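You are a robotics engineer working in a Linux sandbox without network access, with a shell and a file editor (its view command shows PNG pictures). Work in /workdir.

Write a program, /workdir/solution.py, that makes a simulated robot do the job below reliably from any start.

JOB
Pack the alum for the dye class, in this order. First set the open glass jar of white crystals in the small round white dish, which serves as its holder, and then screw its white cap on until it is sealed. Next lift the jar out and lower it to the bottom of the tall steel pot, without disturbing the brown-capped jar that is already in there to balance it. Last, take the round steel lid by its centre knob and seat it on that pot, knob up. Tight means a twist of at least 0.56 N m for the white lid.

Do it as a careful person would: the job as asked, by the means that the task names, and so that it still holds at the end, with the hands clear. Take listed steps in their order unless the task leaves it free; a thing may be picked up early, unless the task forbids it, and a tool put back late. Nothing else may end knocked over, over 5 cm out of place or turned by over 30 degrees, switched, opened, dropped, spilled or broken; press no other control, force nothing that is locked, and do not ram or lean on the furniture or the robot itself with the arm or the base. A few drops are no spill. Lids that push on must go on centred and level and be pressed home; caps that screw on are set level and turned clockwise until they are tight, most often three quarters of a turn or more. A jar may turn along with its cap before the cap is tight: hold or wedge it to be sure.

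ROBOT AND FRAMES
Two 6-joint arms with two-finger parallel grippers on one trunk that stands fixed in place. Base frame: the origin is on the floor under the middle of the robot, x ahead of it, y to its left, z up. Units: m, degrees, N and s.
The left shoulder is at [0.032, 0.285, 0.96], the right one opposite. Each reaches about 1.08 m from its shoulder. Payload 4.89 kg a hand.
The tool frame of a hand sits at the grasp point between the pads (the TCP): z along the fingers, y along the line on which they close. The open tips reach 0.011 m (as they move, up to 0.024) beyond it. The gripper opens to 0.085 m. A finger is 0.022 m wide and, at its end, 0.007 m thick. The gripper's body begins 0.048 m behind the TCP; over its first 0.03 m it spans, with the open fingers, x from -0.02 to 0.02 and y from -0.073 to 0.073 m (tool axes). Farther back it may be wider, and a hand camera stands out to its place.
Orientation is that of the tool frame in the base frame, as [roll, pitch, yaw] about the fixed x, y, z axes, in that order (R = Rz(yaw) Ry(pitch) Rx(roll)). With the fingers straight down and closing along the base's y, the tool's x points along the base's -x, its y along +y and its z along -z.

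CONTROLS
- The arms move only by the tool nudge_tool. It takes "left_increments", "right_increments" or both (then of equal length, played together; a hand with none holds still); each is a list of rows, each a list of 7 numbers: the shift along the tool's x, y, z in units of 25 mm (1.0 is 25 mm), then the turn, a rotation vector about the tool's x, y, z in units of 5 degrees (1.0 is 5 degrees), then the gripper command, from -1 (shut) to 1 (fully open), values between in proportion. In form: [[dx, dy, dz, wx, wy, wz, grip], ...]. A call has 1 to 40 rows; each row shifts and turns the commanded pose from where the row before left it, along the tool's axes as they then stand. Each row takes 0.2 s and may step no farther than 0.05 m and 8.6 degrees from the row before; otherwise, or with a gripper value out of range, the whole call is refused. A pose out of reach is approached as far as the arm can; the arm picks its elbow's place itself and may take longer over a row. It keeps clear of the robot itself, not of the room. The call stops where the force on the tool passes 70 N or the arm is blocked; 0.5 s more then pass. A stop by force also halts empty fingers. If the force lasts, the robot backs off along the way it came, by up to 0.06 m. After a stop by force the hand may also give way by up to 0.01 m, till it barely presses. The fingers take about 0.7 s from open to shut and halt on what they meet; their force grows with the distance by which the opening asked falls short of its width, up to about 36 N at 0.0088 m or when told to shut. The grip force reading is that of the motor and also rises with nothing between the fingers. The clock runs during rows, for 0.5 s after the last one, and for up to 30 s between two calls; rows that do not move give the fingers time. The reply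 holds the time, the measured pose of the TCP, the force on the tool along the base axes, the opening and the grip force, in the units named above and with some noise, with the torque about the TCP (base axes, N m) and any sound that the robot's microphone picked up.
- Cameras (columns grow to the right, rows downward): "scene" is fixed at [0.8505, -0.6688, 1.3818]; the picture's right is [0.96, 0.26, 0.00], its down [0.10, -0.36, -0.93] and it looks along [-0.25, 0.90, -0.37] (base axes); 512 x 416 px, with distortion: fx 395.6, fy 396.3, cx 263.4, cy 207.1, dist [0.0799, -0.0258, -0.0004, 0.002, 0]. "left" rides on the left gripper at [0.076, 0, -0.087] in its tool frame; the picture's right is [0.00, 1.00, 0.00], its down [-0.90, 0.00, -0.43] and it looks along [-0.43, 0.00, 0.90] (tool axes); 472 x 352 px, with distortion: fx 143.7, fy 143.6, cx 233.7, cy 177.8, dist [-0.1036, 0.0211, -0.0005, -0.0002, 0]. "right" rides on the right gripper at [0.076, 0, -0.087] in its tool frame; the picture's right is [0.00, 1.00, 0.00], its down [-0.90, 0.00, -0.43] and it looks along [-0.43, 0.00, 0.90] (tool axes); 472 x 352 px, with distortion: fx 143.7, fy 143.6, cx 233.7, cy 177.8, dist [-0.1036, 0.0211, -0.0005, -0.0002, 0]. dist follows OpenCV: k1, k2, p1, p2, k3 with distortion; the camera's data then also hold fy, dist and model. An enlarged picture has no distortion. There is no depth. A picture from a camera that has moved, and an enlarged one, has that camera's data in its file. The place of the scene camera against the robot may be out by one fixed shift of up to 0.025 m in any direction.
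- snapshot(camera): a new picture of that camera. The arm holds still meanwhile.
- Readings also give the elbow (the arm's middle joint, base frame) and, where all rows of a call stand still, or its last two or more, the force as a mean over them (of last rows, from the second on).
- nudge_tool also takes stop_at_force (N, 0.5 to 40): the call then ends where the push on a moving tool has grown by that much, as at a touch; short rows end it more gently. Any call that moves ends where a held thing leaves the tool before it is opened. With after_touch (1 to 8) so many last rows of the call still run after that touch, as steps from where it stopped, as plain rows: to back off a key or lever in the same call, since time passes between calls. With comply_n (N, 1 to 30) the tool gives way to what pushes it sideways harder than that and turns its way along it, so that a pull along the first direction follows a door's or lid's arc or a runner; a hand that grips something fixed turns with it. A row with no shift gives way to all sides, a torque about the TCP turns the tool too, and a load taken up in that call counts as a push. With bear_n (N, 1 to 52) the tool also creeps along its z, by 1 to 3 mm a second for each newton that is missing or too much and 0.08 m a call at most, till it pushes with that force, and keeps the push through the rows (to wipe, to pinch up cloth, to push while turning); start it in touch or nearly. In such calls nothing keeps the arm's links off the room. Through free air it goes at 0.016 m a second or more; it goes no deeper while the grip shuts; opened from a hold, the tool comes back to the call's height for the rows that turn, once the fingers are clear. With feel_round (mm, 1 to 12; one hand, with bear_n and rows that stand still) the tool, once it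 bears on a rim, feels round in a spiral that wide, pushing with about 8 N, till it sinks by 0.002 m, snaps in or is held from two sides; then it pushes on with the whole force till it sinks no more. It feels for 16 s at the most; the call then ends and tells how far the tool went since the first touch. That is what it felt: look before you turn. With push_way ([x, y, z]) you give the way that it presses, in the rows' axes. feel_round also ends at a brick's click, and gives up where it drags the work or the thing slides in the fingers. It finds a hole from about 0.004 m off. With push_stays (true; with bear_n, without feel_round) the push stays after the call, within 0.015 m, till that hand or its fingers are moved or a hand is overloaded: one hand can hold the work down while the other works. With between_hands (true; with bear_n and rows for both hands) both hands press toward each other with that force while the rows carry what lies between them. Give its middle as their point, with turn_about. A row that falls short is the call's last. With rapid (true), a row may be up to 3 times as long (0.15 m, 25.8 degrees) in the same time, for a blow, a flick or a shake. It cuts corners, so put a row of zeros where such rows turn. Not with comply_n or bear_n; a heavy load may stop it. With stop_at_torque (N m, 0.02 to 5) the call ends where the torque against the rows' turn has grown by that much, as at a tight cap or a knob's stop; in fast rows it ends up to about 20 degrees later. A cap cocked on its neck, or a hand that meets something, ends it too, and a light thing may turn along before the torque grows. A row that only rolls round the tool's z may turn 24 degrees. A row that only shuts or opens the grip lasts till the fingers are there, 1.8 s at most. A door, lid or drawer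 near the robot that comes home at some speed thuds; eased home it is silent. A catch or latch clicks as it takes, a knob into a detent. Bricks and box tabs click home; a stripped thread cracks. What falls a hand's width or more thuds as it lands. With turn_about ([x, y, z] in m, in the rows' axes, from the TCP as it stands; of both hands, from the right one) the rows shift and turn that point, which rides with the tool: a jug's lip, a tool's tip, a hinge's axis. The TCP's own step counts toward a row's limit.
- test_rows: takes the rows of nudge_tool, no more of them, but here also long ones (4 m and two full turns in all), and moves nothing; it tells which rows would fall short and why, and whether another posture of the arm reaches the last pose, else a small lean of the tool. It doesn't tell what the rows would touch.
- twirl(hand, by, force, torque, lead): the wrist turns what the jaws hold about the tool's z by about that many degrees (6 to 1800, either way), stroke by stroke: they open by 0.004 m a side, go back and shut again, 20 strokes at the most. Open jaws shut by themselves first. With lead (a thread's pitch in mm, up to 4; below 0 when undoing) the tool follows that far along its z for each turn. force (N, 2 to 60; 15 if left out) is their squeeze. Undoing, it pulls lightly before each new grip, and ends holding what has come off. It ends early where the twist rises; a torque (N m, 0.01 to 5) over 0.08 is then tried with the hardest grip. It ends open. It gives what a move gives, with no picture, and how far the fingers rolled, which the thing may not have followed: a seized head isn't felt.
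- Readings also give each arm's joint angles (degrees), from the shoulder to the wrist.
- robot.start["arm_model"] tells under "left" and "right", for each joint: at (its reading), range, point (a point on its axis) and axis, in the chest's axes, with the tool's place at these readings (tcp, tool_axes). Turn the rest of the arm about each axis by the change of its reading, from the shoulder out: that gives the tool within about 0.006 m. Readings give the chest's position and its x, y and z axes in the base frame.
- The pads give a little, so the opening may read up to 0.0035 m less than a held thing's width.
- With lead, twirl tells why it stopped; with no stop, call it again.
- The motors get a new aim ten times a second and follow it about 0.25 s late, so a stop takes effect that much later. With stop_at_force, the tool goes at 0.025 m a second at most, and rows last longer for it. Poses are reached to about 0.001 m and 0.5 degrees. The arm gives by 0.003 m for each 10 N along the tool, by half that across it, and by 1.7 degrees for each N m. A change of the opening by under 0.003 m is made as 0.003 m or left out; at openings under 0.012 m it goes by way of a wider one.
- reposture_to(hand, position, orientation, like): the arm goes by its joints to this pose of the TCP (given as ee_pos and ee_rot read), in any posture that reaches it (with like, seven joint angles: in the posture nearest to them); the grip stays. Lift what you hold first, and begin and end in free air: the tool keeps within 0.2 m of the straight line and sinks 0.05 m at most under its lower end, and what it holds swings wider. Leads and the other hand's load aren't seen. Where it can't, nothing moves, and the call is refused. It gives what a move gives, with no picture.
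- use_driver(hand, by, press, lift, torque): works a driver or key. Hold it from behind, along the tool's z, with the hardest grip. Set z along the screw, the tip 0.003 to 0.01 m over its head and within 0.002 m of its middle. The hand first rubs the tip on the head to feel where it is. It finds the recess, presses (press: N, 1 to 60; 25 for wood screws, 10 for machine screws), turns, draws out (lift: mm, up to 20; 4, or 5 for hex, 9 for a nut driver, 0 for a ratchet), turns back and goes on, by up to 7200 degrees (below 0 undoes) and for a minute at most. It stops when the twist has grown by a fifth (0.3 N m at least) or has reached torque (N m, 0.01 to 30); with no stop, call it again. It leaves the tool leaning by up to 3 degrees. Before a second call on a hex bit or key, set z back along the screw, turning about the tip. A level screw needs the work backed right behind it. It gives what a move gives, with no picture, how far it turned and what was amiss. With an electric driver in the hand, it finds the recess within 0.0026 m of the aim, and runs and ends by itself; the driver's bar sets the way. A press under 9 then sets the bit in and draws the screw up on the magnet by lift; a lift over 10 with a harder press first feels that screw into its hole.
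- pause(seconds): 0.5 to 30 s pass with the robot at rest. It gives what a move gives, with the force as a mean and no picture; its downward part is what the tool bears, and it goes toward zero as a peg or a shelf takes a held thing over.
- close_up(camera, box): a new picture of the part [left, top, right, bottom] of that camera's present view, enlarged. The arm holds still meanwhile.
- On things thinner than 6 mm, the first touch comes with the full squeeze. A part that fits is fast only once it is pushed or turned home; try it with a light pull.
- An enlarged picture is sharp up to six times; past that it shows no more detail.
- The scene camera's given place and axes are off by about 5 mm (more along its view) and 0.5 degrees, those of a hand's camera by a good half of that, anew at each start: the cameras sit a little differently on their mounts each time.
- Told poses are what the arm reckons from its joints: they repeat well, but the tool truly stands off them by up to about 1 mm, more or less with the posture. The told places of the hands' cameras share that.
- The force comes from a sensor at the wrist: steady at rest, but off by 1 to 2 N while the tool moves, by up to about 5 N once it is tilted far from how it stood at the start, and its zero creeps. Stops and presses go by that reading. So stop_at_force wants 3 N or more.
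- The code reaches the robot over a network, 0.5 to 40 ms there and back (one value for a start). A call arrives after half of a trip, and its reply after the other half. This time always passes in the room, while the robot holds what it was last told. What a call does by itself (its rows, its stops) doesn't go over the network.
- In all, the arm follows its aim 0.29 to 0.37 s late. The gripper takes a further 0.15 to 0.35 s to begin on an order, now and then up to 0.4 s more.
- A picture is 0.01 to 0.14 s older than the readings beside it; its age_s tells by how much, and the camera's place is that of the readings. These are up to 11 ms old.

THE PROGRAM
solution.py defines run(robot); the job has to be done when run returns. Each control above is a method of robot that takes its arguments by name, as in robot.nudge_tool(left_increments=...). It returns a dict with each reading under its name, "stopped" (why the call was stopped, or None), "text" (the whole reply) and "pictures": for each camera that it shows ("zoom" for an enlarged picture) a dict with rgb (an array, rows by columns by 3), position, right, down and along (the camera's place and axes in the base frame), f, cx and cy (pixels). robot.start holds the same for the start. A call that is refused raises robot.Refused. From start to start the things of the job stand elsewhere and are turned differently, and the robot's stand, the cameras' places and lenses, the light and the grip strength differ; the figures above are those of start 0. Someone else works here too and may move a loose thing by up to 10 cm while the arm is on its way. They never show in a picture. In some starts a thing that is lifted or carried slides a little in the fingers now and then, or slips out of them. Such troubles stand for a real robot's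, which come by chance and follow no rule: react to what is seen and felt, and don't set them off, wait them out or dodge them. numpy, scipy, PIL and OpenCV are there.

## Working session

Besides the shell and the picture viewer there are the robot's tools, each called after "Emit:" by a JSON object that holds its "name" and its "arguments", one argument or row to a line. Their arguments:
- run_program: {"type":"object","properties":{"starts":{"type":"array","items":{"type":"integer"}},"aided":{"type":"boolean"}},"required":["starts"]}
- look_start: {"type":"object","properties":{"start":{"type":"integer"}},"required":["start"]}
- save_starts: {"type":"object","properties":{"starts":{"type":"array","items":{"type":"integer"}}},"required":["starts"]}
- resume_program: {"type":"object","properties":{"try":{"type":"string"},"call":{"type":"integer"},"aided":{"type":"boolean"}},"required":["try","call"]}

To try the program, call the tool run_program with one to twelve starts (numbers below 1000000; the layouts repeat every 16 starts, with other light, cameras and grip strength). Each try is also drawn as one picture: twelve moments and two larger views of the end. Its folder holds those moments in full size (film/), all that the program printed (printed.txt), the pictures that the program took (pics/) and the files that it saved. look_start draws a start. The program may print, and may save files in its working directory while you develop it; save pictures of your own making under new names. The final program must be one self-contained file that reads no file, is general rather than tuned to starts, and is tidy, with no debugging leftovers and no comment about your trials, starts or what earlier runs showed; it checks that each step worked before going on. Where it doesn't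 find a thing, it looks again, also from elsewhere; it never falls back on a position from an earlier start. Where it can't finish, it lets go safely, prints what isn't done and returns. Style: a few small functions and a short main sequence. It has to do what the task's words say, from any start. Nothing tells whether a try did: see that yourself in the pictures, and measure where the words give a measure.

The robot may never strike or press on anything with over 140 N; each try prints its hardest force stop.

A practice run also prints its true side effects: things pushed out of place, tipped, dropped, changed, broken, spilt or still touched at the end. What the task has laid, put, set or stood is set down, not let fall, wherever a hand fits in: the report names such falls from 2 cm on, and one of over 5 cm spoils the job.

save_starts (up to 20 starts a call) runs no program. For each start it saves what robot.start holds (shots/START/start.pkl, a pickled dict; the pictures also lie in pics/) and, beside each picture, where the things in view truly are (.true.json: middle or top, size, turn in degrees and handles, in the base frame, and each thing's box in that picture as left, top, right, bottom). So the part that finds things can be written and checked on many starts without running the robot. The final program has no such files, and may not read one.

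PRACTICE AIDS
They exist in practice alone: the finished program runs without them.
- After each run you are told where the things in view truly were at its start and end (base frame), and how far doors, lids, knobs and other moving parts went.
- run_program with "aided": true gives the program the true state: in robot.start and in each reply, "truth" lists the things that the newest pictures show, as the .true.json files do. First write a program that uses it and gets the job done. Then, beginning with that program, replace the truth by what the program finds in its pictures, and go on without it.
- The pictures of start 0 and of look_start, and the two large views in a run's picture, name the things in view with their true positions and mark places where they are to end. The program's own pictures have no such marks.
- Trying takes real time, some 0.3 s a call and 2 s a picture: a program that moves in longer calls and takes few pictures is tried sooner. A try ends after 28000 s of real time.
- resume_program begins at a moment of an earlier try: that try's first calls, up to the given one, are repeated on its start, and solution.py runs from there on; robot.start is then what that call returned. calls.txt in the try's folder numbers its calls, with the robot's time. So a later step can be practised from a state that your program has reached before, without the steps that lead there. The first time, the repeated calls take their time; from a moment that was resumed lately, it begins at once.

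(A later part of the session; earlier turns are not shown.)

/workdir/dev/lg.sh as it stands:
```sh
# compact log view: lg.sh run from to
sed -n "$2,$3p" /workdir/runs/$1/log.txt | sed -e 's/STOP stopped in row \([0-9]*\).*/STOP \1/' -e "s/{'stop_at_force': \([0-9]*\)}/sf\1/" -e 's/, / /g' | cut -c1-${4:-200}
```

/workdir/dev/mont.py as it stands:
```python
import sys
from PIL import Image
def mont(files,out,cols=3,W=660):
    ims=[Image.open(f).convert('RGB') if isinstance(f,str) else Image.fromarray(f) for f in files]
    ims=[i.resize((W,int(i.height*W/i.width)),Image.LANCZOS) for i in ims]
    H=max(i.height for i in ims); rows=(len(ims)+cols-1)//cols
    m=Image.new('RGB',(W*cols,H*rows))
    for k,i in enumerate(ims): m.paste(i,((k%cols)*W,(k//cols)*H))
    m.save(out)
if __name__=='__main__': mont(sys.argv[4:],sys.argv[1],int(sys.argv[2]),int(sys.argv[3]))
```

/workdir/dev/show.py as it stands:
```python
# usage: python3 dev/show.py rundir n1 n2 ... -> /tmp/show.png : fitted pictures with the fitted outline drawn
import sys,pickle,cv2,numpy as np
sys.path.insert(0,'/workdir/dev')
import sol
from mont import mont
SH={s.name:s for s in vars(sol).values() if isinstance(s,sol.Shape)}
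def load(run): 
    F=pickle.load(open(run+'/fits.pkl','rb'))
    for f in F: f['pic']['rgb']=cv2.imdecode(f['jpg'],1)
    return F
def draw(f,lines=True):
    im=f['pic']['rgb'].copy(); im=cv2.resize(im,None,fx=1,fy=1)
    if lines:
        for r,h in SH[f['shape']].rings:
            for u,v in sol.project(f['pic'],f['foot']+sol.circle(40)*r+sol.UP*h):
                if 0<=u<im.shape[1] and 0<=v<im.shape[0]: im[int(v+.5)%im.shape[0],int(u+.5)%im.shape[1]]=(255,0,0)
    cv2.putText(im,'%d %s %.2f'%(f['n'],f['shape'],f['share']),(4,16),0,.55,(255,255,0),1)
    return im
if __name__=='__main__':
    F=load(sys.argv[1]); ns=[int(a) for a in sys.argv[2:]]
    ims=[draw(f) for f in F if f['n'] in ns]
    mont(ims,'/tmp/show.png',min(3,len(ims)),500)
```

```bash
cd /workdir; for s in 1 5; do echo START $s; n=$(grep -n "===== seating" runs/013_start$s/log.txt | cut -d: -f1); sh dev/lg.sh 013_start$s $n 500 150 | cut -c8- | grep -v "^#[0-9]* L [12] " ; done
```

```text
START 1
===== seating the lid on the pot
#185 R 20  [0.4496 -0.4196 1.1795] [180.0 0.2 -179.9] F [1.0 0.4 0.6] Tz 0.01 w 0.0718 q 98.8 -20.2  
#186 L 14  [0.7793 0.3493 1.2085] [180.0 0.0 -174.8] F [0.1 0.4 0.7] Tz 0.01 w 0.0851 q 33.3 0.1  
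   wide #187 steel lid [(0.75 [0.804 0.26 0.86]) (0.18 [0.954 0.326 0.86]) (0.17 [0.672 0.256 0.86])]
   fit #188 steel lid* free score 0.76 share 0.88 [0.8052 0.2597 0.859 ] err [ 0.2 -1.3 -1. ] tilt 0
#189 L 18  [0.7894 -0.082 1.2384] [-179.9 29.8 154.1] F [1.3 -1.9 1.7] Tz 0.06 w 0.0851 q 24.0 0.0  
   fit #190 pot* free score 0.76 share 0.85 [ 0.8881 -0.1316  0.8594] err [ 1.1 -1.6 -0.6] tilt 0
#192 L 22  [0.7741 0.098 1.1303] [-144.7 0.0 -114.3] F [1.4 -2.5 2.3] Tz 0.11 w 0.0703 q 79.4 80.2  
#193 L 22  [0.7567 0.2805 1.0201] [-179.8 -40.0 -22.1] F [1.0 -2.4 2.8] Tz 0.12 w 0.0703 q 105.1 158.2  
#194 L 3  [0.757 0.2787 0.9747] [-179.7 -40.1 -22.2] F [1.1 -3.0 3.2] Tz 0.18 w 0.0703 q 107.6 158.4  
   fit #195 steel lid* free score 0.59 share 0.89 [0.8067 0.2599 0.8606] err [ 1.7 -1.1  0.6] tilt 0
#197 L 19 sf5 [0.801 0.2623 0.9232] [-179.7 -40.2 -22.2] F [1.1 -2.6 3.4] Tz 0.12 w 0.0703 q 101.6 160.0  
   fit #198 steel lid* fixed score 0.42 share 0.69 [0.8069 0.26   0.8606] err [ 1.9 -1.   0.6] tilt 0
   fit #200 steel lid* free score 0.39 share 0.78 [0.807  0.2605 0.8609] err [ 2.  -0.5  0.9] tilt 0
== lift
#201 L 28  [0.8005 0.2627 1.0167] [179.6 -40.2 -21.8] F [1.0 -2.5 2.5] Tz 0.14 w 0.0 q 97.2 160.1 STOP 13
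PRINT Setback in seating the lid on the pot: the left hand was stopped: stopped in row 13 (left hand): the held thing left the tool; the comman
== let_go
#203 L 27  [0.8041 0.2611 1.0772] [-160.0 0.2 -102.0] F [0.6 -0.8 1.1] Tz 0.0 w 0.0699 q 74.7 79.3  
#204 L 27  [0.8064 0.2601 1.1389] [-179.9 0.1 177.9] F [0.3 0.0 0.1] Tz 0.0 w 0.0699 q 36.8 -0.1  
   fit #205 steel lid* free score 0.75 share 0.80 [0.8042 0.2598 0.8598] err [ 0.2 -0.2 -0.2] tilt 0
#206 L 15  [0.7892 -0.083 1.2402] [-179.7 29.7 154.4] F [0.9 -1.7 2.5] Tz 0.04 w 0.0699 q 22.9 0.2  
   fit #207 pot* free score 0.77 share 0.93 [ 0.8878 -0.1316  0.8595] err [ 0.8 -1.6 -0.5] tilt 0
#209 L 22  [0.7736 0.0977 1.1309] [-144.7 0.4 -114.1] F [1.0 -2.7 3.0] Tz 0.12 w 0.0699 q 79.3 80.2  
#210 L 22  [0.7568 0.2794 1.0189] [179.6 -40.1 -21.8] F [1.2 -2.7 2.8] Tz 0.14 w 0.0699 q 105.1 158.4  
#211 L 3  [0.7557 0.2792 0.9762] [-179.7 -39.6 -22.2] F [1.3 -2.3 3.3] Tz 0.12 w 0.0699 q 107.5 158.1  
   fit #212 steel lid* free score 0.61 share 0.92 [0.8056 0.2592 0.8605] err [ 1.6 -0.8  0.5] tilt 0
#214 L 19 sf5 [0.8 0.2619 0.9228] [179.7 -40.1 -21.9] F [1.0 -2.4 3.0] Tz 0.11 w 0.0699 q 101.7 160.1  
   fit #215 steel lid* fixed score 0.03 share 0.36 [0.8127 0.2518 0.8605] err [-67.3 -22.2   0.5] tilt 0
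PRINT Setback in seating the lid on the pot: the steel lid is not between the fingers
== let_go
#216 L 8  [0.7635 0.2758 0.9684] [-179.7 -40.1 -22.3] F [1.3 -2.2 2.6] Tz 0.08 w 0.0699 q 106.8 158.6  
#217 L 3  [0.7639 0.2754 1.0196] [-179.7 -40.0 -21.8] F [1.0 -2.6 2.3] Tz 0.13 w 0.0699 q 103.8 159.1  
#218 L 27  [0.7844 0.2677 1.0789] [-160.1 -0.4 -101.9] F [0.5 -0.4 1.5] Tz -0.02 w 0.0699 q 78.5 78.9  
#219 L 27  [0.8056 0.2587 1.1389] [179.6 0.0 177.6] F [-0.1 0.4 0.6] Tz 0.0 w 0.0699 q 36.7 -0.2  
   fit #220 steel lid* free score 0.10 share 0.50 [0.8098 0.2516 0.8591] err [-70.2 -22.4  -0.9] tilt 0
   wide #221 steel lid [(0.75 [0.88 0.273 0.861]) (0.14 [0.808 0.329 0.861]) (0.11 [0.812 0.167 0.861])]
   fit #222 steel lid* free score 0.77 share 0.97 [0.8808 0.2735 0.8595] err [ 0.8 -0.5 -0.5] tilt 0
#223 L 15  [0.7898 -0.0837 1.2407] [-179.7 29.8 154.5] F [1.0 -2.0 1.6] Tz 0.04 w 0.0699 q 22.5 0.4  
   fit #224 pot* free score 0.76 share 0.91 [ 0.8881 -0.1314  0.8592] err [ 1.1 -1.4 -0.8] tilt 0
#226 L 22  [0.8127 0.1047 1.1314] [-145.1 0.1 -113.5] F [0.8 -2.2 2.6] Tz 0.1 w 0.0699 q 72.2 79.8  
#227 L 22  [0.8333 0.2917 1.0198] [179.9 -40.3 -21.2] F [1.4 -3.0 2.5] Tz 0.16 w 0.0699 q 92.0 158.8  
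#228 L 3  [0.8324 0.2917 0.9752] [179.9 -40.3 -20.7] F [1.2 -2.9 2.5] Tz 0.15 w 0.0699 q 94.6 159.3  
   fit #229 steel lid* free score 0.60 share 0.89 [0.8818 0.2733 0.8605] err [ 1.8 -0.7  0.5] tilt 0
#231 L 19 sf5 [0.8756 0.2761 0.9229] [179.9 -39.7 -20.7] F [0.9 -2.8 2.7] Tz 0.15 w 0.0699 q 87.5 160.6  
   fit #232 steel lid* fixed score 0.44 share 0.71 [0.8818 0.2738 0.8605] err [ 1.8 -0.2  0.5] tilt 0
   fit #234 steel lid* free score 0.39 share 0.82 [0.8818 0.2743 0.8607] err [ 1.8 -0.7  0.7] tilt 0
== lift
#235 L 28  [0.876 0.2766 1.1371] [179.9 -40.2 -20.7] F [1.5 -2.6 -0.6] Tz 0.1 w 0.0407 q 73.3 160.6  
   fit #236 steel lid* free score 0.25 share 0.72 [0.8823 0.2748 1.075 ] err [ 1.3 -1.2  1. ] tilt 0
#237 L 32  [0.8815 -0.1277 1.1374] [-179.9 -39.8 -45.9] F [1.8 -2.9 -1.2] Tz 0.03 w 0.0407 q 19.6 161.4  
   fit #238 steel lid* free score 0.35 share 0.73 [ 0.8863 -0.1311  1.0756] err [ 1.3 -1.1  1.6] tilt 0
#239 L 6 sf6 [0.8831 -0.1277 1.1208] [179.5 -40.0 -46.0] F [1.4 -3.1 -1.0] Tz 0.09 w 0.0407 q 23.4 161.1  
   fit #240 steel lid* free score 0.32 share 0.77 [ 0.8875 -0.1323  1.0585] err [ 0.5 -1.3  1.5] tilt 0
   fit #242 steel lid* free score 0.35 share 0.79 [ 0.8895 -0.1309  1.0587] err [ 2.5 -0.9  1.7] tilt 0
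#243 L 19 sf5 [0.8821 -0.1273 1.1075] [179.9 -39.8 -45.8] F [1.5 -2.8 -0.2] Tz 0.06 w 0.0407 q 26.7 161.4 STOP 14
== lower -> 0.0021462074157421185
== release
#245 L 6  [0.8822 -0.127 1.1395] [-179.8 -40.2 -46.0] F [1.4 -3.1 1.8] Tz 0.09 w 0.0699 q 19.9 161.4  
#246 L 24  [0.8242 -0.0993 1.2133] [-145.1 -0.1 -125.9] F [1.3 -2.0 2.0] Tz 0.02 w 0.0699 q 25.8 80.3  
#247 L 24  [0.7663 -0.0721 1.2875] [-179.9 30.1 153.8] F [1.1 -1.9 1.9] Tz 0.05 w 0.0699 q 18.9 -0.3  
   fit #248 steel lid* free score 0.68 share 0.96 [ 0.8878 -0.1315  1.0444] err [ 1.8 -1.5  0.4] tilt 0
PRINT The alum is packed.
===== drawing back
#249 L 24  [0.4481 0.4192 1.1801] [179.8 0.1 -179.7] F [0.3 -0.5 0.2] Tz -0.02 w 0.0699 q 98.9 -19.6  
===== drawing back
#250 R 2  [0.4498 -0.4195 1.1794] [180.0 0.1 -179.9] F [0.8 2.1 0.5] Tz -0.01 w 0.0718 q 98.8 -20.1  
START 5
===== seating the lid on the pot
#185 R 20  [0.4503 -0.4214 1.1786] [179.9 0.1 -179.9] F [0.1 0.3 0.0] Tz -0.01 w 0.0721 q 98.9 -20.4  
#186 L 14  [0.7802 0.3496 1.2078] [179.8 0.1 -175.1] F [-0.7 0.2 -0.3] Tz -0.01 w 0.0847 q 33.2 -0.1  
   wide #187 steel lid [(0.76 [0.802 0.272 0.86]) (0.19 [0.956 0.33 0.86]) (0.17 [0.674 0.272 0.86])]
   fit #188 steel lid* free score 0.76 share 0.84 [0.8031 0.2724 0.8591] err [ 1.1 -0.6 -0.9] tilt 0
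#189 L 18  [0.7901 -0.0827 1.2412] [-179.8 29.9 154.5] F [0.7 0.5 -0.9] Tz -0.06 w 0.0847 q 22.5 0.3  
   fit #190 pot* free score 0.76 share 0.85 [ 0.8887 -0.1313  0.86  ] err [ 1.7 -1.3  0. ] tilt 0
#192 L 22  [0.774 0.1042 1.1306] [-145.1 0.0 -113.7] F [0.7 -0.1 -0.4] Tz 0.0 w 0.07 q 79.5 80.3  
#193 L 22  [0.754 0.2907 1.0195] [179.9 -40.0 -20.6] F [0.7 -0.3 -0.9] Tz 0.0 w 0.07 q 105.9 158.7  
#194 L 3  [0.7547 0.2909 0.9747] [-180.0 -40.0 -21.2] F [1.1 0.2 -0.7] Tz -0.05 w 0.07 q 108.3 158.1  
   fit #195 steel lid* free score 0.55 share 0.92 [0.804  0.2718 0.8613] err [ 2.  -1.2  1.3] tilt 0
#198 L 19 sf5 [0.7976 0.2735 0.9238] [179.9 -40.0 -21.1] F [0.9 -0.3 -0.9] Tz -0.02 w 0.07 q 102.4 160.0  
   fit #199 steel lid* fixed score 0.43 share 0.68 [0.8047 0.2721 0.8613] err [ 2.7 -0.9  1.3] tilt 0
   fit #201 steel lid* free score 0.39 share 0.87 [0.804  0.2714 0.8616] err [ 2.  -0.6  1.6] tilt 0
== lift
#202 L 28  [0.7976 0.2738 0.993] [179.8 -39.8 -21.2] F [0.6 -0.1 -1.8] Tz -0.03 w 0.0139 q 99.4 159.8 STOP 11
PRINT Setback in seating the lid on the pot: the left hand was stopped: stopped in row 11 (left hand): the held thing left the tool; the comman
== let_go
#204 L 8  [0.762 0.2888 1.0389] [-179.7 -40.1 -21.1] F [1.4 -0.5 -1.2] Tz 0.0 w 0.0707 q 103.3 158.7  
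#205 L 27  [0.7828 0.2801 1.0886] [-160.0 -0.2 -101.1] F [-0.1 -0.5 -1.7] Tz 0.02 w 0.0707 q 78.4 78.7  
#206 L 27  [0.8034 0.2713 1.1391] [179.9 0.1 178.7] F [0.3 0.4 -1.0] Tz -0.01 w 0.0707 q 38.6 -0.1  
   fit #207 steel lid* free score 0.76 share 0.79 [0.8019 0.2725 0.8601] err [ 0.9 -0.5  0.1] tilt 0
#208 L 15  [0.7915 -0.0838 1.2411] [-179.7 29.9 154.4] F [0.5 0.1 -1.1] Tz -0.04 w 0.0707 q 21.5 0.2  
   fit #209 pot* free score 0.75 share 0.90 [ 0.8885 -0.1312  0.8608] err [ 1.5 -1.2  0.8] tilt 0
#211 L 22  [0.7729 0.104 1.1315] [-144.7 0.3 -113.7] F [0.6 -0.3 -0.7] Tz 0.0 w 0.0707 q 79.8 80.2  
#212 L 22  [0.752 0.2911 1.0201] [-180.0 -39.8 -21.0] F [0.8 -0.9 -0.1] Tz 0.04 w 0.0707 q 106.0 158.3  
#213 L 3  [0.7538 0.2911 0.976] [-180.0 -39.8 -21.0] F [0.5 0.2 -0.3] Tz -0.03 w 0.0707 q 108.4 158.3  
   fit #214 steel lid* free score 0.14 share 0.52 [0.7888 0.2898 0.8509] err [ 24.8 -19.2  -9.1] tilt 0
PRINT Setback in seating the lid on the pot: the steel lid is no longer where it was
== let_go
#215 L 7  [0.7187 0.3052 1.0221] [-180.0 -40.0 -21.0] F [0.3 -0.2 -1.3] Tz 0.0 w 0.0707 q 111.8 156.6  
#216 L 27  [0.7594 0.2895 1.08] [-160.1 -0.2 -101.0] F [1.1 0.3 -0.8] Tz -0.03 w 0.0707 q 83.9 78.0  
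#217 L 27  [0.8017 0.2724 1.1386] [179.9 0.5 179.0] F [-0.4 -0.8 -1.2] Tz -0.01 w 0.0707 q 40.1 0.1  
   fit #218 steel lid* free score 0.08 share 0.37 [0.7912 0.2711 0.8603] err [ 34.2 -43.9   0.3] tilt 0
   wide #219 steel lid [(0.77 [0.756 0.315 0.86]) (0.15 [0.908 0.331 0.86]) (0.1 [0.696 0.243 0.86])]
   fit #220 steel lid* free score 0.77 share 0.85 [0.7573 0.3149 0.8602] err [ 0.3 -0.1  0.2] tilt 0
#221 L 15  [0.7899 -0.0834 1.2414] [-179.7 29.8 154.5] F [0.5 0.1 -0.5] Tz -0.03 w 0.0707 q 21.9 0.4  
   fit #222 pot* free score 0.75 share 0.87 [ 0.8886 -0.1317  0.8603] err [ 1.6 -1.7  0.3] tilt 0
#224 L 23  [0.7502 0.1242 1.1313] [-145.1 0.3 -112.2] F [0.5 -0.4 -0.6] Tz 0.03 w 0.0707 q 85.0 80.6  
#225 L 23  [0.7071 0.3293 1.0192] [179.5 -40.2 -16.9] F [0.8 -0.7 -1.0] Tz 0.05 w 0.0707 q 114.6 158.3  
#226 L 3  [0.7076 0.331 0.9762] [-179.6 -39.9 -18.0] F [1.1 0.2 -0.1] Tz -0.03 w 0.0707 q 117.1 157.3  
   fit #227 steel lid* free score 0.63 share 0.91 [0.7592 0.3146 0.8609] err [ 2.2 -0.4  0.9] tilt 0
#229 L 19 sf5 [0.7532 0.3168 0.9239] [179.5 -40.1 -17.4] F [0.6 0.2 -0.5] Tz -0.04 w 0.0707 q 111.6 159.6  
   fit #230 steel lid* fixed score 0.40 share 0.72 [0.7593 0.3145 0.8609] err [ 2.3 -0.5  0.9] tilt 0
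   fit #232 steel lid* free score 0.38 share 0.74 [0.7595 0.3152 0.8612] err [ 2.5 -0.8  1.2] tilt 0
== lift
#233 L 28  [0.7525 0.3163 1.1385] [-179.7 -40.0 -17.4] F [0.8 -0.2 -4.8] Tz 0.0 w 0.0405 q 96.7 159.9  
   fit #234 steel lid* free score 0.24 share 0.52 [0.7571 0.3252 1.0737] err [ 1.1  7.2 18.7] tilt 4
#235 L 37  [0.8793 -0.1372 1.1426] [179.7 -40.0 -45.7] F [0.7 0.3 -4.3] Tz -0.1 w 0.0401 q 15.4 162.1  
   fit #236 steel lid* free score 0.24 share 0.76 [ 0.8994 -0.1263  1.0734] err [15.4  9.7 31.4] tilt 10
#237 L 6 sf6 [0.8751 -0.1391 1.1372] [-179.6 -40.0 -46.2] F [0.8 0.6 -3.8] Tz -0.09 w 0.0401 q 19.6 162.0 STOP 5
PRINT Setback in seating the lid on the pot: the left hand was stopped: stopped in row 5 (left hand): the force on the tool changed by as much 
== let_go
#238 L 4  [0.8673 -0.1335 1.1676] [179.6 -39.9 -45.7] F [0.9 -0.5 -4.3] Tz -0.05 w 0.0401 q 16.4 162.1  
#239 L 35  [0.747 0.2956 1.1662] [179.9 -40.2 -17.5] F [0.7 -0.6 -4.6] Tz 0.03 w 0.0401 q 94.3 161.5  
#240 L 18  [0.7473 0.2962 0.9499] [179.6 -40.2 -17.3] F [0.8 0.0 -2.9] Tz -0.01 w 0.0401 q 111.2 161.6  
#241 L 20 sf5 [0.7466 0.2961 0.95] [179.9 -39.7 -17.8] F [0.7 -0.3 -2.7] Tz -0.02 w 0.0401 q 111.1 161.1 STOP 4
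== release
#243 L 6  [0.7471 0.2955 0.9813] [-179.9 -40.1 -17.4] F [1.0 0.5 -1.4] Tz -0.07 w 0.0704 q 109.8 161.7  
#244 L 8  [0.7103 0.3073 1.0284] [-179.9 -40.2 -18.0] F [0.8 -0.8 -0.8] Tz 0.04 w 0.0704 q 113.1 159.6  
#245 L 27  [0.7348 0.3116 1.0925] [-160.1 -0.1 -97.8] F [0.1 0.0 -0.8] Tz -0.02 w 0.0704 q 87.6 79.3  
#246 L 27  [0.7591 0.3155 1.1592] [-179.7 -0.1 -177.3] F [0.0 0.0 -0.8] Tz -0.02 w 0.0704 q 50.2 0.2  
   fit #247 steel lid* free score 0.48 share 0.85 [0.7508 0.299  0.8632] err [1.8 0.  3.2] tilt 0
#248 L 17  [0.789 -0.084 1.2385] [179.6 29.8 153.9] F [0.5 -0.1 -1.2] Tz -0.01 w 0.0704 q 23.1 0.0  
   fit #249 pot* free score 0.76 share 0.89 [ 0.8884 -0.1314  0.8603] err [ 1.4 -1.4  0.3] tilt 0
#251 L 23  [0.7465 0.1156 1.1293] [-145.1 0.1 -112.4] F [0.4 -0.5 -0.7] Tz 0.02 w 0.0704 q 85.2 81.1  
#252 L 23  [0.7021 0.3156 1.019] [179.9 -40.3 -19.3] F [0.5 0.2 -1.2] Tz -0.04 w 0.0704 q 115.1 157.2  
#253 L 3  [0.7022 0.3158 0.9792] [-179.7 -39.9 -18.9] F [1.1 0.0 0.3] Tz -0.04 w 0.0704 q 117.5 157.7  
   fit #254 steel lid* free score 0.65 share 0.88 [0.7516 0.298  0.861 ] err [ 2.6 -1.   1. ] tilt 0
#256 L 19 sf5 [0.7459 0.3001 0.9232] [-179.7 -39.9 -19.4] F [0.7 -0.1 -1.3] Tz -0.01 w 0.0704 q 112.4 159.3  
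   fit #257 steel lid* fixed score 0.41 share 0.81 [0.7519 0.2979 0.861 ] err [ 2.9 -1.1  1. ] tilt 0
   fit #259 steel lid* free score 0.41 share 0.80 [0.7517 0.2983 0.8612] err [ 2.7 -0.7  1.2] tilt 0
== lift
#260 L 28  [0.7455 0.3 1.1384] [-179.8 -39.9 -18.9] F [1.0 0.0 -4.2] Tz -0.03 w 0.0405 q 97.4 159.7  
   fit #261 steel lid* free score 0.43 share 0.72 [0.7514 0.2989 1.0764] err [ 2.4 -0.1  1.4] tilt 0
#262 L 35  [0.8836 -0.1269 1.1391] [179.8 -40.2 -45.5] F [1.0 0.8 -3.8] Tz -0.15 w 0.0405 q 18.9 161.7  
   fit #263 steel lid* free score 0.35 share 0.70 [ 0.8883 -0.1319  1.077 ] err [ 1.3 -1.9  3. ] tilt 0
#264 L 6 sf6 [0.8836 -0.1266 1.1223] [-179.6 -40.1 -46.4] F [0.7 -0.2 -3.7] Tz -0.06 w 0.0405 q 23.5 161.0  
   fit #265 steel lid* free score 0.36 share 0.72 [ 0.8887 -0.1304  1.0605] err [ 1.7 -1.4  2.5] tilt 0
   fit #269 steel lid* free score 0.37 share 0.73 [ 0.8889 -0.1319  1.0596] err [ 1.9 -1.9  1.6] tilt 0
#270 L 19 sf5 [0.8832 -0.1273 1.1079] [-179.7 -39.9 -46.3] F [0.3 0.0 -2.5] Tz -0.01 w 0.0405 q 26.4 161.0 STOP 14
== lower -> 0.001226152321698537
== release
#272 L 6  [0.8833 -0.1272 1.1394] [179.7 -39.9 -45.4] F [1.1 0.0 -1.5] Tz -0.1 w 0.0707 q 18.0 161.7  
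#273 L 24  [0.8253 -0.0992 1.2133] [-144.5 -0.1 -125.9] F [1.0 -0.2 -1.6] Tz -0.03 w 0.0707 q 26.7 80.3  
#274 L 24  [0.7668 -0.0728 1.2877] [-180.0 29.7 154.1] F [0.3 0.0 -1.7] Tz -0.01 w 0.0707 q 16.4 0.1  
   fit #275 steel lid* free score 0.70 share 0.97 [ 0.8882 -0.1306  1.0456] err [ 1.2 -0.6  1.6] tilt 0
PRINT The alum is packed.
===== drawing back
#276 L 24  [0.4517 0.4207 1.1802] [179.8 0.2 179.9] F [0.3 0.2 0.0] Tz -0.01 w 0.0707 q 98.6 -20.2  
===== drawing back
#277 R 2  [0.4505 -0.4199 1.1795] [179.9 0.1 -179.9] F [0.0 0.1 -0.1] Tz -0.02 w 0.0721 q 98.7 -20.2  
```

```bash
cd /workdir; for s in 2 6; do echo START $s; n=$(grep -n "plan_into_pot" runs/013_start$s/log.txt | cut -d: -f1); sh dev/lg.sh 013_start$s $n 500 150 | cut -c8- | grep -v "^#[0-9]* [LR] [12] " | grep -v "closed jar f" | head -48; done
```

```text
START 2
== plan_into_pot -> ['right' [-1.7787 30.0 -180.0] [-49.4707 30.0 -180.0] [0.9181 -0.1673 0.8645]]
#156 R 26  [0.6006 -0.0943 1.0786] [-164.9 0.1 -81.8] F [0.5 0.3 -0.2] Tz -0.01 w 0.0713 q 92.6 -78.6  
#157 R 26  [0.5852 -0.0947 1.0172] [179.9 -30.1 -1.6] F [1.6 1.0 -0.7] Tz -0.07 w 0.0713 q 109.9 -157.3  
#160 R 17 sf5 [0.6128 -0.0964 0.9717] [-180.0 -30.0 -1.7] F [1.5 0.8 -0.2] Tz -0.04 w 0.0713 q 109.9 -158.4  
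   fit #161 closed jar* fixed score 0.61 share 0.42 [ 0.6201 -0.0956  0.8718] err [3.1 0.4 3.8] tilt 0
   fit #163 closed jar* free score 0.48 share 0.85 [ 0.6176 -0.0957  0.8664] err [ 0.6  0.3 -1.6] tilt 0
== lift
#164 R 27  [0.6136 -0.0963 1.1777] [-179.9 -29.9 -2.0] F [1.1 1.4 -2.8] Tz -0.11 w 0.0591 q 89.6 -158.2  
   fit #165 closed jar* free score 0.59 share 0.82 [ 0.6188 -0.0956  1.0723] err [ 0.8  0.4 -1.7] tilt 0
#166 R 19  [0.8459 -0.1387 1.1781] [179.9 -30.1 -49.2] F [1.0 0.3 -3.0] Tz -0.09 w 0.0591 q 22.7 -115.7  
   fit #167 closed jar* free score 0.66 share 0.69 [ 0.8497 -0.1422  1.0735] err [ 0.7 -0.2 -0.5] tilt 0
   fit #168 pot* fixed score 0.62 share 0.84 [ 0.8889 -0.1304  0.8595] err [ 1.9 -0.4 -0.5] tilt 0
#169 R 30 sf6 [0.9144 -0.164 1.0919] [179.9 -30.1 -49.2] F [1.3 0.1 -3.3] Tz -0.07 w 0.0591 q 17.9 -119.1  
   fit #170 closed jar* free score 0.64 share 0.89 [ 0.9181 -0.1675  0.987 ] err [ 1.1 -0.5 -1. ] tilt 0
#171 R 28 sf6 [0.9145 -0.1639 0.985] [179.9 -30.0 -49.7] F [1.7 0.3 -2.9] Tz -0.1 w 0.0591 q 38.0 -118.5  
   fit #172 closed jar* free score 0.64 share 0.76 [ 0.9182 -0.1676  0.88  ] err [ 1.2 -0.6 -1. ] tilt 0
#173 R 19 sf5 [0.9142 -0.1636 0.9687] [180.0 -30.0 -49.7] F [1.3 0.3 0.0] Tz -0.09 w 0.0591 q 39.9 -118.5 STOP 16
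== lower -> -0.0008005648818645295
== release
#175 R 6  [0.9137 -0.164 1.006] [-180.0 -30.0 -49.2] F [1.3 -0.1 -1.2] Tz -0.08 w 0.0723 q 36.1 -119.1  
#176 R 13  [0.9136 -0.1637 1.1003] [-180.0 -30.0 -49.2] F [1.4 0.4 -1.1] Tz -0.11 w 0.0723 q 15.0 -119.0  
#177 R 29  [0.8941 -0.1689 1.1155] [-157.6 0.1 -110.9] F [1.2 0.5 -0.8] Tz -0.06 w 0.0723 q 36.7 -59.9  
#178 R 29  [0.8748 -0.1731 1.1297] [180.0 15.0 -172.3] F [0.7 0.7 -0.4] Tz -0.04 w 0.0723 q 35.1 0.1  
===== seating the lid on the pot
#180 R 20  [0.4485 -0.4187 1.1788] [180.0 0.1 179.8] F [0.6 0.3 -0.1] Tz 0.0 w 0.0723 q 99.0 -19.8  
#181 L 14  [0.7804 0.3499 1.2075] [179.8 -0.1 -174.9] F [0.1 -0.4 -0.1] Tz 0.0 w 0.0851 q 32.9 0.0  
   wide #182 steel lid [(0.77 [0.758 0.258 0.86]) (0.22 [0.858 0.35 0.86]) (0.15 [0.758 0.568 0.86])]
   fit #183 steel lid* free score 0.77 share 0.76 [0.7598 0.2581 0.86  ] err [ 1.8 -0.9 -0. ] tilt 0
#184 L 18  [0.7888 -0.0817 1.2412] [-179.8 30.0 154.3] F [0.7 0.1 -0.8] Tz 0.0 w 0.0851 q 23.7 0.1  
   fit #185 pot* free score 0.69 share 0.87 [ 0.8886 -0.1313  0.8603] err [ 1.6 -1.3  0.3] tilt 0
#187 L 22  [0.7516 0.098 1.1311] [-144.8 0.1 -114.1] F [0.6 -0.5 -0.5] Tz 0.04 w 0.0703 q 83.0 80.7  
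#188 L 22  [0.7117 0.2773 1.0206] [-179.7 -40.1 -22.5] F [1.0 0.0 -0.3] Tz 0.0 w 0.0703 q 112.3 157.8  
#189 L 3  [0.712 0.2773 0.9756] [179.7 -39.9 -22.1] F [0.7 0.6 -0.3] Tz -0.04 w 0.0703 q 114.9 157.9  
   fit #190 steel lid* free score 0.60 share 0.91 [0.7604 0.2582 0.8609] err [ 2.4 -0.8  0.9] tilt 0
#192 L 19 sf5 [0.7543 0.2609 0.9224] [-179.7 -40.1 -22.5] F [0.2 0.6 -0.4] Tz -0.02 w 0.0703 q 109.7 159.6  
   fit #193 steel lid* fixed score 0.44 share 0.73 [0.7602 0.2579 0.8609] err [ 2.2 -1.1  0.9] tilt 0
   fit #195 steel lid* free score 0.44 share 0.78 [0.7605 0.258  0.8607] err [ 2.5 -1.   0.7] tilt 0
== lift
#196 L 28  [0.7546 0.2611 1.1377] [-179.7 -40.0 -22.5] F [0.6 0.4 -4.4] Tz -0.02 w 0.0409 q 94.8 159.6  
   fit #197 steel lid* free score 0.42 share 0.75 [0.7608 0.2583 1.0757] err [ 1.8 -0.7  0.7] tilt 0
#198 L 32  [0.8852 -0.1263 1.1395] [179.8 -40.0 -45.4] F [0.1 1.0 -4.3] Tz -0.03 w 0.0409 q 17.5 161.7  
   fit #199 steel lid* free score 0.33 share 0.72 [ 0.8885 -0.1318  1.0778] err [ 0.5 -1.8  2.8] tilt 0
#200 L 6 sf6 [0.8855 -0.1258 1.123] [179.9 -40.1 -45.9] F [-2.1 1.5 -2.9] Tz 0.02 w 0.0409 q 22.3 161.2  
   fit #202 steel lid* free score 0.39 share 0.78 [ 0.8897 -0.1312  1.0606] err [ 0.7 -2.2  2.6] tilt 0
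   fit #206 steel lid* free score 0.37 share 0.75 [ 0.888  -0.1309  1.0601] err [ 1.  -1.9  2.1] tilt 0
#207 L 19 sf5 [0.8842 -0.1264 1.1071] [-179.7 -40.4 -46.2] F [-0.4 0.6 -3.9] Tz 0.0 w 0.0409 q 27.3 161.1 STOP 14
== lower -> 0.0013863594630669773
== release
START 6
== plan_into_pot -> ['right' [-0.9111 45.0 -180.0] [-26.9868 45.0 -180.0] [0.9898 -0.1172 0.8649]]
#158 R 28  [0.7118 -0.0442 1.0795] [-157.6 0.1 -81.2] F [0.6 1.3 0.4] Tz -0.06 w 0.0712 q 77.2 -78.5  
#159 R 28  [0.6883 -0.0445 1.0196] [179.6 -45.0 -0.3] F [1.6 2.9 0.2] Tz -0.27 w 0.0712 q 99.4 -160.3  
#163 R 16 sf5 [0.7316 -0.0443 0.9658] [179.7 -45.0 -0.4] F [1.7 3.5 0.3] Tz -0.34 w 0.0712 q 95.5 -161.6  
   fit #164 closed jar* fixed score 0.75 share 0.88 [ 0.7353 -0.0448  0.8666] err [ 0.3  0.2 -1.4] tilt 0
   fit #166 closed jar* free score 0.76 share 0.77 [ 0.7357 -0.044   0.8669] err [ 0.7 -0.  -1.1] tilt 0
== lift
#167 R 27  [0.7314 -0.0448 1.169] [179.9 -45.1 -1.0] F [1.4 2.6 -2.4] Tz -0.27 w 0.0588 q 80.7 -161.1  
   fit #168 closed jar* free score 0.58 share 0.93 [ 0.7352 -0.0445  1.0692] err [ 0.2  0.5 -1.8] tilt 0
#169 R 14  [0.8972 -0.0926 1.1723] [-179.8 -44.7 -26.9] F [2.6 2.6 -2.2] Tz -0.36 w 0.0588 q 37.3 -142.0  
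   fit #170 closed jar* free score 0.65 share 0.80 [ 0.9008 -0.0941  1.0738] err [ 0.8 -0.1 -0.2] tilt 0
   fit #171 pot* fixed score 0.43 share 0.40 [ 0.9343 -0.0724  0.8599] err [-2.7  7.6 -0.1] tilt 0
#172 R 33 sf6 [0.9859 -0.1156 1.0853] [-179.9 -45.2 -27.4] F [3.0 2.8 -2.8] Tz -0.39 w 0.0588 q 18.2 -145.0  
   fit #173 closed jar* free score 0.66 share 0.83 [ 0.9891 -0.1176  0.9867] err [ 0.1 -0.6 -0.3] tilt 0
#174 R 28 sf6 [0.9865 -0.1161 0.9799] [-179.9 -45.2 -26.9] F [3.0 3.2 -1.7] Tz -0.4 w 0.0588 q 33.8 -145.6  
   fit #177 closed jar* free score 0.61 share 0.88 [ 0.9903 -0.1169  0.8798] err [ 0.3  0.1 -1.2] tilt 0
#178 R 19 sf5 [0.9858 -0.1174 0.9644] [-179.4 -45.5 -27.4] F [2.8 2.8 -1.8] Tz -0.35 w 0.0588 q 35.3 -145.5  [('the right forearm leant on some
== lower -> 0.0004302099342271548
== release
#180 R 6  [0.9862 -0.1154 0.9925] [179.9 -44.9 -26.9] F [3.2 3.0 -0.7] Tz -0.42 w 0.0724 q 32.2 -145.4  [('the right forearm leant on something
#181 R 13  [0.9867 -0.1152 1.0883] [-180.0 -44.9 -26.9] F [3.3 3.2 -0.1] Tz -0.44 w 0.0724 q 16.4 -145.4  [('hardest press of base trunk or arm
#182 R 27  [0.9537 -0.1229 1.1047] [-145.2 -0.1 -98.2] F [1.7 2.8 0.3] Tz -0.24 w 0.0724 q 34.0 -72.1  [('hardest press of base trunk or arm so
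#183 R 27  [0.919 -0.1316 1.1218] [-179.9 25.0 -170.3] F [0.4 1.4 0.1] Tz -0.09 w 0.0724 q 34.3 0.4  [('hardest press of base trunk or arm so f
===== seating the lid on the pot
#185 R 22  [0.4507 -0.4218 1.178] [-180.0 0.4 -179.8] F [0.3 -0.4 -0.6] Tz 0.0 w 0.0724 q 99.1 -20.6  [('hardest press of base trunk or arm so 
#186 L 14  [0.7801 0.3496 1.2077] [179.8 -0.2 -174.9] F [-0.2 -0.2 0.4] Tz -0.03 w 0.0852 q 32.8 0.1  [('hardest press of base trunk or arm so 
   wide #187 steel lid [(0.72 [0.868 0.27 0.86]) (0.17 [0.936 0.382 0.86]) (0.14 [0.742 0.26 0.86])]
   fit #188 steel lid* free score 0.72 share 0.97 [0.8699 0.2695 0.8593] err [ 0.9 -0.5 -0.7] tilt 0
#189 L 16  [0.82 -0.0328 1.2315] [-179.9 35.2 157.9] F [-0.6 -0.2 0.8] Tz 0.05 w 0.0852 q 38.3 -0.1  [('hardest press of base trunk or arm so f
   fit #190 pot* free score 0.70 share 0.84 [ 0.9427 -0.0734  0.8602] err [ 1.7 -1.4  0.2] tilt 0
#192 L 22  [0.8177 0.129 1.1255] [-140.1 0.0 -111.5] F [-0.6 -0.8 1.0] Tz 0.1 w 0.0704 q 78.2 80.4  [('hardest press of base trunk or arm so fa
#193 L 22  [0.817 0.29 1.0202] [180.0 -44.8 -21.0] F [-0.8 -0.9 1.5] Tz 0.11 w 0.0704 q 97.8 159.9  [('hardest press of base trunk or arm so fa
#194 L 3  [0.8165 0.29 0.9703] [179.9 -45.4 -20.9] F [-0.9 -0.4 1.2] Tz 0.06 w 0.0704 q 100.6 160.0  [('hardest press of base trunk or arm so f
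   fit #195 steel lid* free score 0.10 share 0.41 [0.8654 0.2554 0.8605] err [77.4  0.4  0.5] tilt 0
PRINT Setback in seating the lid on the pot: the steel lid is no longer where it was
== let_go
#196 L 8  [0.7768 0.3059 1.0125] [-180.0 -44.8 -21.5] F [-0.5 -0.8 1.5] Tz 0.1 w 0.0704 q 105.6 157.7  [('hardest press of base trunk or arm so
#198 L 27  [0.8114 0.2871 1.0787] [-155.0 0.0 -101.1] F [-0.4 -0.6 0.3] Tz 0.04 w 0.0704 q 79.1 78.2  [('hardest press of base trunk or arm so 
#199 L 27  [0.8465 0.27 1.1359] [179.8 5.2 178.7] F [0.1 -0.3 0.5] Tz 0.01 w 0.0704 q 33.4 -0.1  [('hardest press of base trunk or arm so far' 
   fit #200 steel lid* free score 0.03 share 0.43 [0.8734 0.2552 0.8656] err [85.4  0.2  5.6] tilt 0
   wide #201 steel lid [(0.75 [0.788 0.254 0.859]) (0.17 [0.886 0.372 0.859]) (0.13 [0.888 0.152 0.859])]
   fit #202 steel lid* free score 0.74 share 0.94 [0.7887 0.2538 0.8606] err [ 0.7 -1.2  0.6] tilt 0
#203 L 13  [0.825 -0.0267 1.2316] [-179.7 35.3 158.3] F [-0.7 -0.8 1.0] Tz 0.09 w 0.0704 q 37.9 -0.1  [('hardest press of base trunk or arm so 
   fit #204 pot* free score 0.69 share 0.87 [ 0.9423 -0.0736  0.8601] err [ 1.3 -1.6  0.1] tilt 0
#206 L 22  [0.7799 0.1249 1.1266] [-140.2 -0.1 -111.9] F [-0.7 -0.6 0.8] Tz 0.09 w 0.0704 q 84.6 80.8  [('hardest press of base trunk or arm so
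#207 L 22  [0.7359 0.2749 1.0198] [-179.6 -44.9 -23.0] F [-0.5 -0.3 0.7] Tz 0.07 w 0.0704 q 111.2 158.6  [('hardest press of base trunk or arm 
#208 L 3  [0.7365 0.276 0.9727] [179.8 -44.9 -22.1] F [-0.8 -0.2 1.5] Tz 0.06 w 0.0704 q 113.6 159.2  [('hardest press of base trunk or arm so 
   fit #209 steel lid* free score 0.66 share 0.87 [0.7911 0.2536 0.8611] err [ 3.1 -1.4  1.1] tilt 0
```

View /workdir/runs/013_start2/film.png

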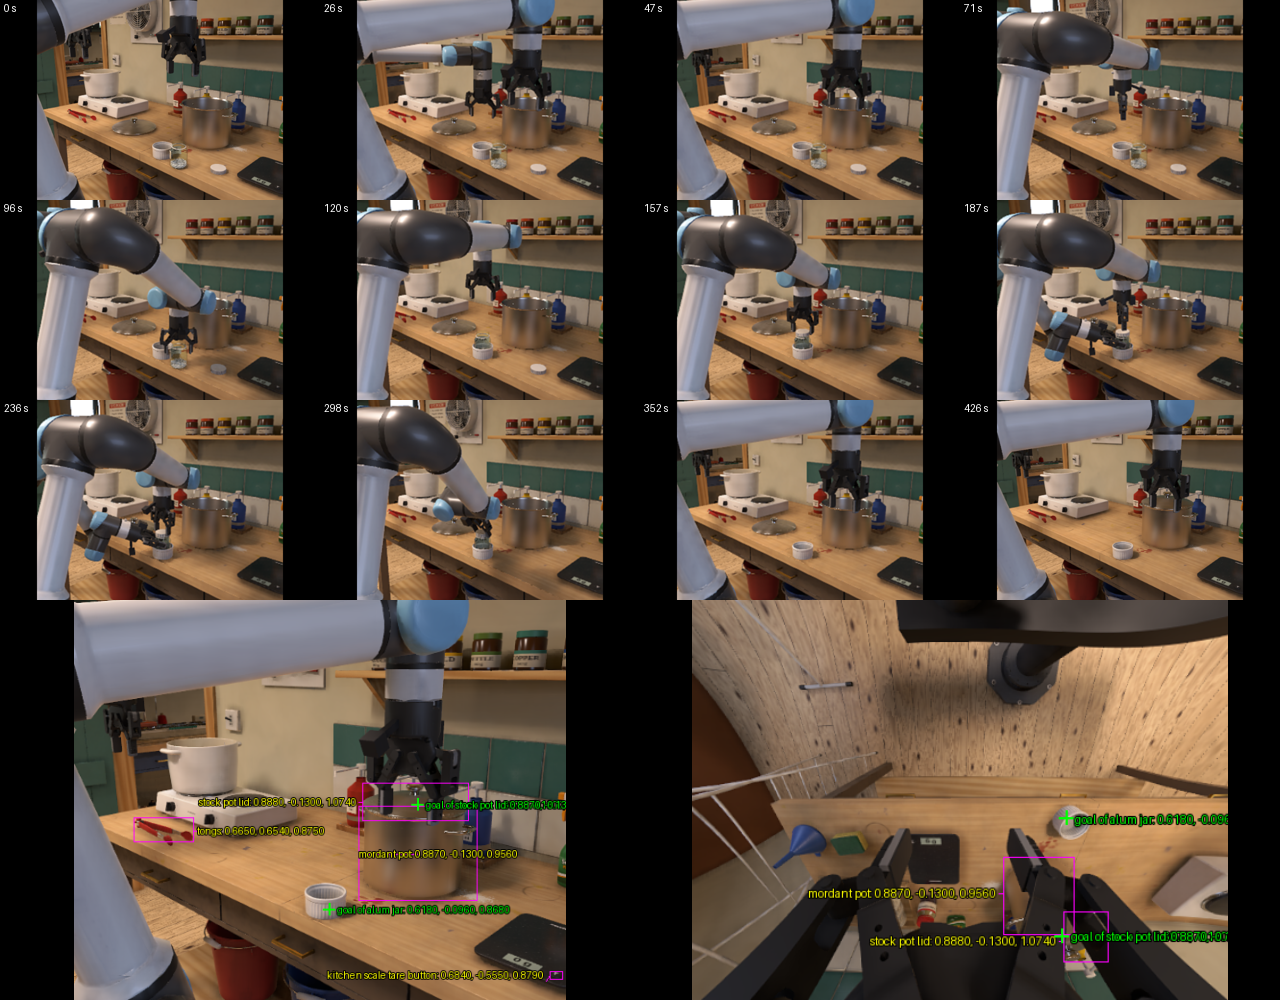

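```bash
cd /workdir; grep -h "leant" runs/013_start*/log.txt | cut -c100-420 | head -5; grep -c "hardest" runs/013_start*/log.txt; grep -h "#181" runs/013_start6/log.txt | cut -c100-400;  sh dev/lg.sh 013_start2 1 500 150 | grep -E "^ *[0-9.]+ #(19[89]|20[0-9]) "; python3 dev/show.py runs/013_start2 199 202 206 168 185 $(grep "fit.*steel" runs/013_start2/log.txt | tail -1 | sed 's/.*#\([0-9]*\).*/\1/'); cat dev/kin.py | head -60
```

```text
 -1.8] Tz -0.35 w 0.0588 q 35.3 -145.5  [('the right forearm leant on something, up to 40 N', ''), ('hardest press of base, trunk or arm so far', '39 N')]
24 q 34.7 -145.4  [('the right forearm leant on something, up to 50 N', ''), ('hardest press of base, trunk or arm so far', '44 N')]
24 q 32.2 -145.4  [('the right forearm leant on something, up to 27 N', ''), ('hardest press of base, trunk or arm so far', '44 N')]
runs/013_start1/log.txt:0
runs/013_start2/log.txt:0
runs/013_start3/log.txt:0
runs/013_start4/log.txt:0
runs/013_start5/log.txt:0
runs/013_start6/log.txt:37
runs/013_start7/log.txt:0
runs/013_start8/log.txt:0
0724 q 16.4 -145.4  [('hardest press of base, trunk or arm so far', '44 N')]
 395.1 #198 L 32  [0.8852 -0.1263 1.1395] [179.8 -40.0 -45.4] F [0.1 1.0 -4.3] Tz -0.03 w 0.0409 q 17.5 161.7  
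 397.1 #200 L 6 sf6 [0.8855 -0.1258 1.123] [179.9 -40.1 -45.9] F [-2.1 1.5 -2.9] Tz 0.02 w 0.0409 q 22.3 161.2  
 398.2 #201 L 2 sf6 [0.8855 -0.1257 1.122] [179.9 -40.1 -45.9] F [-2.6 1.7 -2.5] Tz 0.05 w 0.0409 q 22.7 161.2  
 399.3 #203 L 2 sf6 [0.8842 -0.126 1.1202] [179.8 -39.9 -45.9] F [0.0 0.9 -4.3] Tz -0.04 w 0.0409 q 23.4 161.2  
 400.4 #204 L 2 sf6 [0.8847 -0.1259 1.1226] [-179.6 -39.9 -46.3] F [-0.3 0.9 -4.9] Tz -0.02 w 0.0409 q 22.9 161.0  
 401.5 #205 L 2 sf6 [0.8841 -0.1253 1.1215] [179.7 -39.9 -45.4] F [-0.1 0.7 -4.7] Tz -0.01 w 0.0409 q 23.4 161.7  
 404.9 #207 L 19 sf5 [0.8842 -0.1264 1.1071] [-179.7 -40.4 -46.2] F [-0.4 0.6 -3.9] Tz 0.0 w 0.0409 q 27.3 161.1 STOP 14
 406.2 #208 L 1  [0.8842 -0.1264 1.1072] [-179.7 -40.4 -46.2] F [-0.1 0.9 -1.2] Tz -0.02 w 0.0709 q 27.2 161.1  
 408.1 #209 L 6  [0.8843 -0.1264 1.1388] [179.7 -39.8 -45.8] F [-0.2 1.1 -1.7] Tz -0.04 w 0.0709 q 17.5 161.2  
import numpy as np, pickle
from scipy.spatial.transform import Rotation as Rot
from scipy.optimize import least_squares
D=pickle.load(open('/workdir/shots/0/start.pkl','rb'))
M=D['arm_model']
def fk(h,q,pts=False):
    m=M[h]; R=np.eye(3); t=np.array([0,0,0.96]); P=[]
    for i in range(7):
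        a=np.array(m['axis'][i]); p=np.array(m['point'][i])
        P.append(R@p+t)
        if not a.any(): continue
        Ri=Rot.from_rotvec(a/np.linalg.norm(a)*np.radians(q[i]-m['at'][i])).as_matrix()
        t=t+R@(p-Ri@p); R=R@Ri
    out=R@np.array(m['tcp'])+t, R@np.array(m['tool_axes']).T
    return out+(np.array(P),) if pts else out
def ik(h,p,R,q0=None):
    m=M[h]; q0=np.array(m['at'] if q0 is None else q0,float); idx=[0,1,3,4,5,6]
    def f(x):
        q=np.zeros(7); q[idx]=x
        a,b=fk(h,q); return np.r_[(a-p)*1000, Rot.from_matrix(b@R.T).as_rotvec()*300]
    r=least_squares(f,q0[idx]); q=np.zeros(7); q[idx]=r.x
    return q,np.linalg.norm(r.fun)
def pose(az,tilt,roll=0):
    R0=np.diag([-1.,1,-1])
    return Rot.from_euler('z',az,degrees=True).as_matrix()@Rot.from_euler('y',-tilt,degrees=True).as_matrix()@R0@Rot.from_euler('z',roll,degrees=True).as_matrix()
if __name__=='__main__':
    np.set_printoptions(precision=1,suppress=True)
    for h,sy in (('left',.42),('right',-.42)):
      for P in [(0.937,0.02),(0.887,0.02),(0.887,0.07),(0.887,-0.13),(0.937,-0.08),(0.88,-0.03)]:
        for z in (0.955,1.11,1.17):
            az=np.degrees(np.arctan2(P[1]-sy,P[0]-.06)); r=np.hypot(P[1]-sy,P[0]-.06)
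            az+=np.sign(sy)*np.degrees(np.arcsin(.134/r))
            for t in range(0,70,5):
                q,e=ik(h,np.array([*P,z]),pose(az,t))
                if e<.5 and q[3]>8: break
            print(h,P,z,'az',round(az),'tilt',t,q,round(e,1))
```

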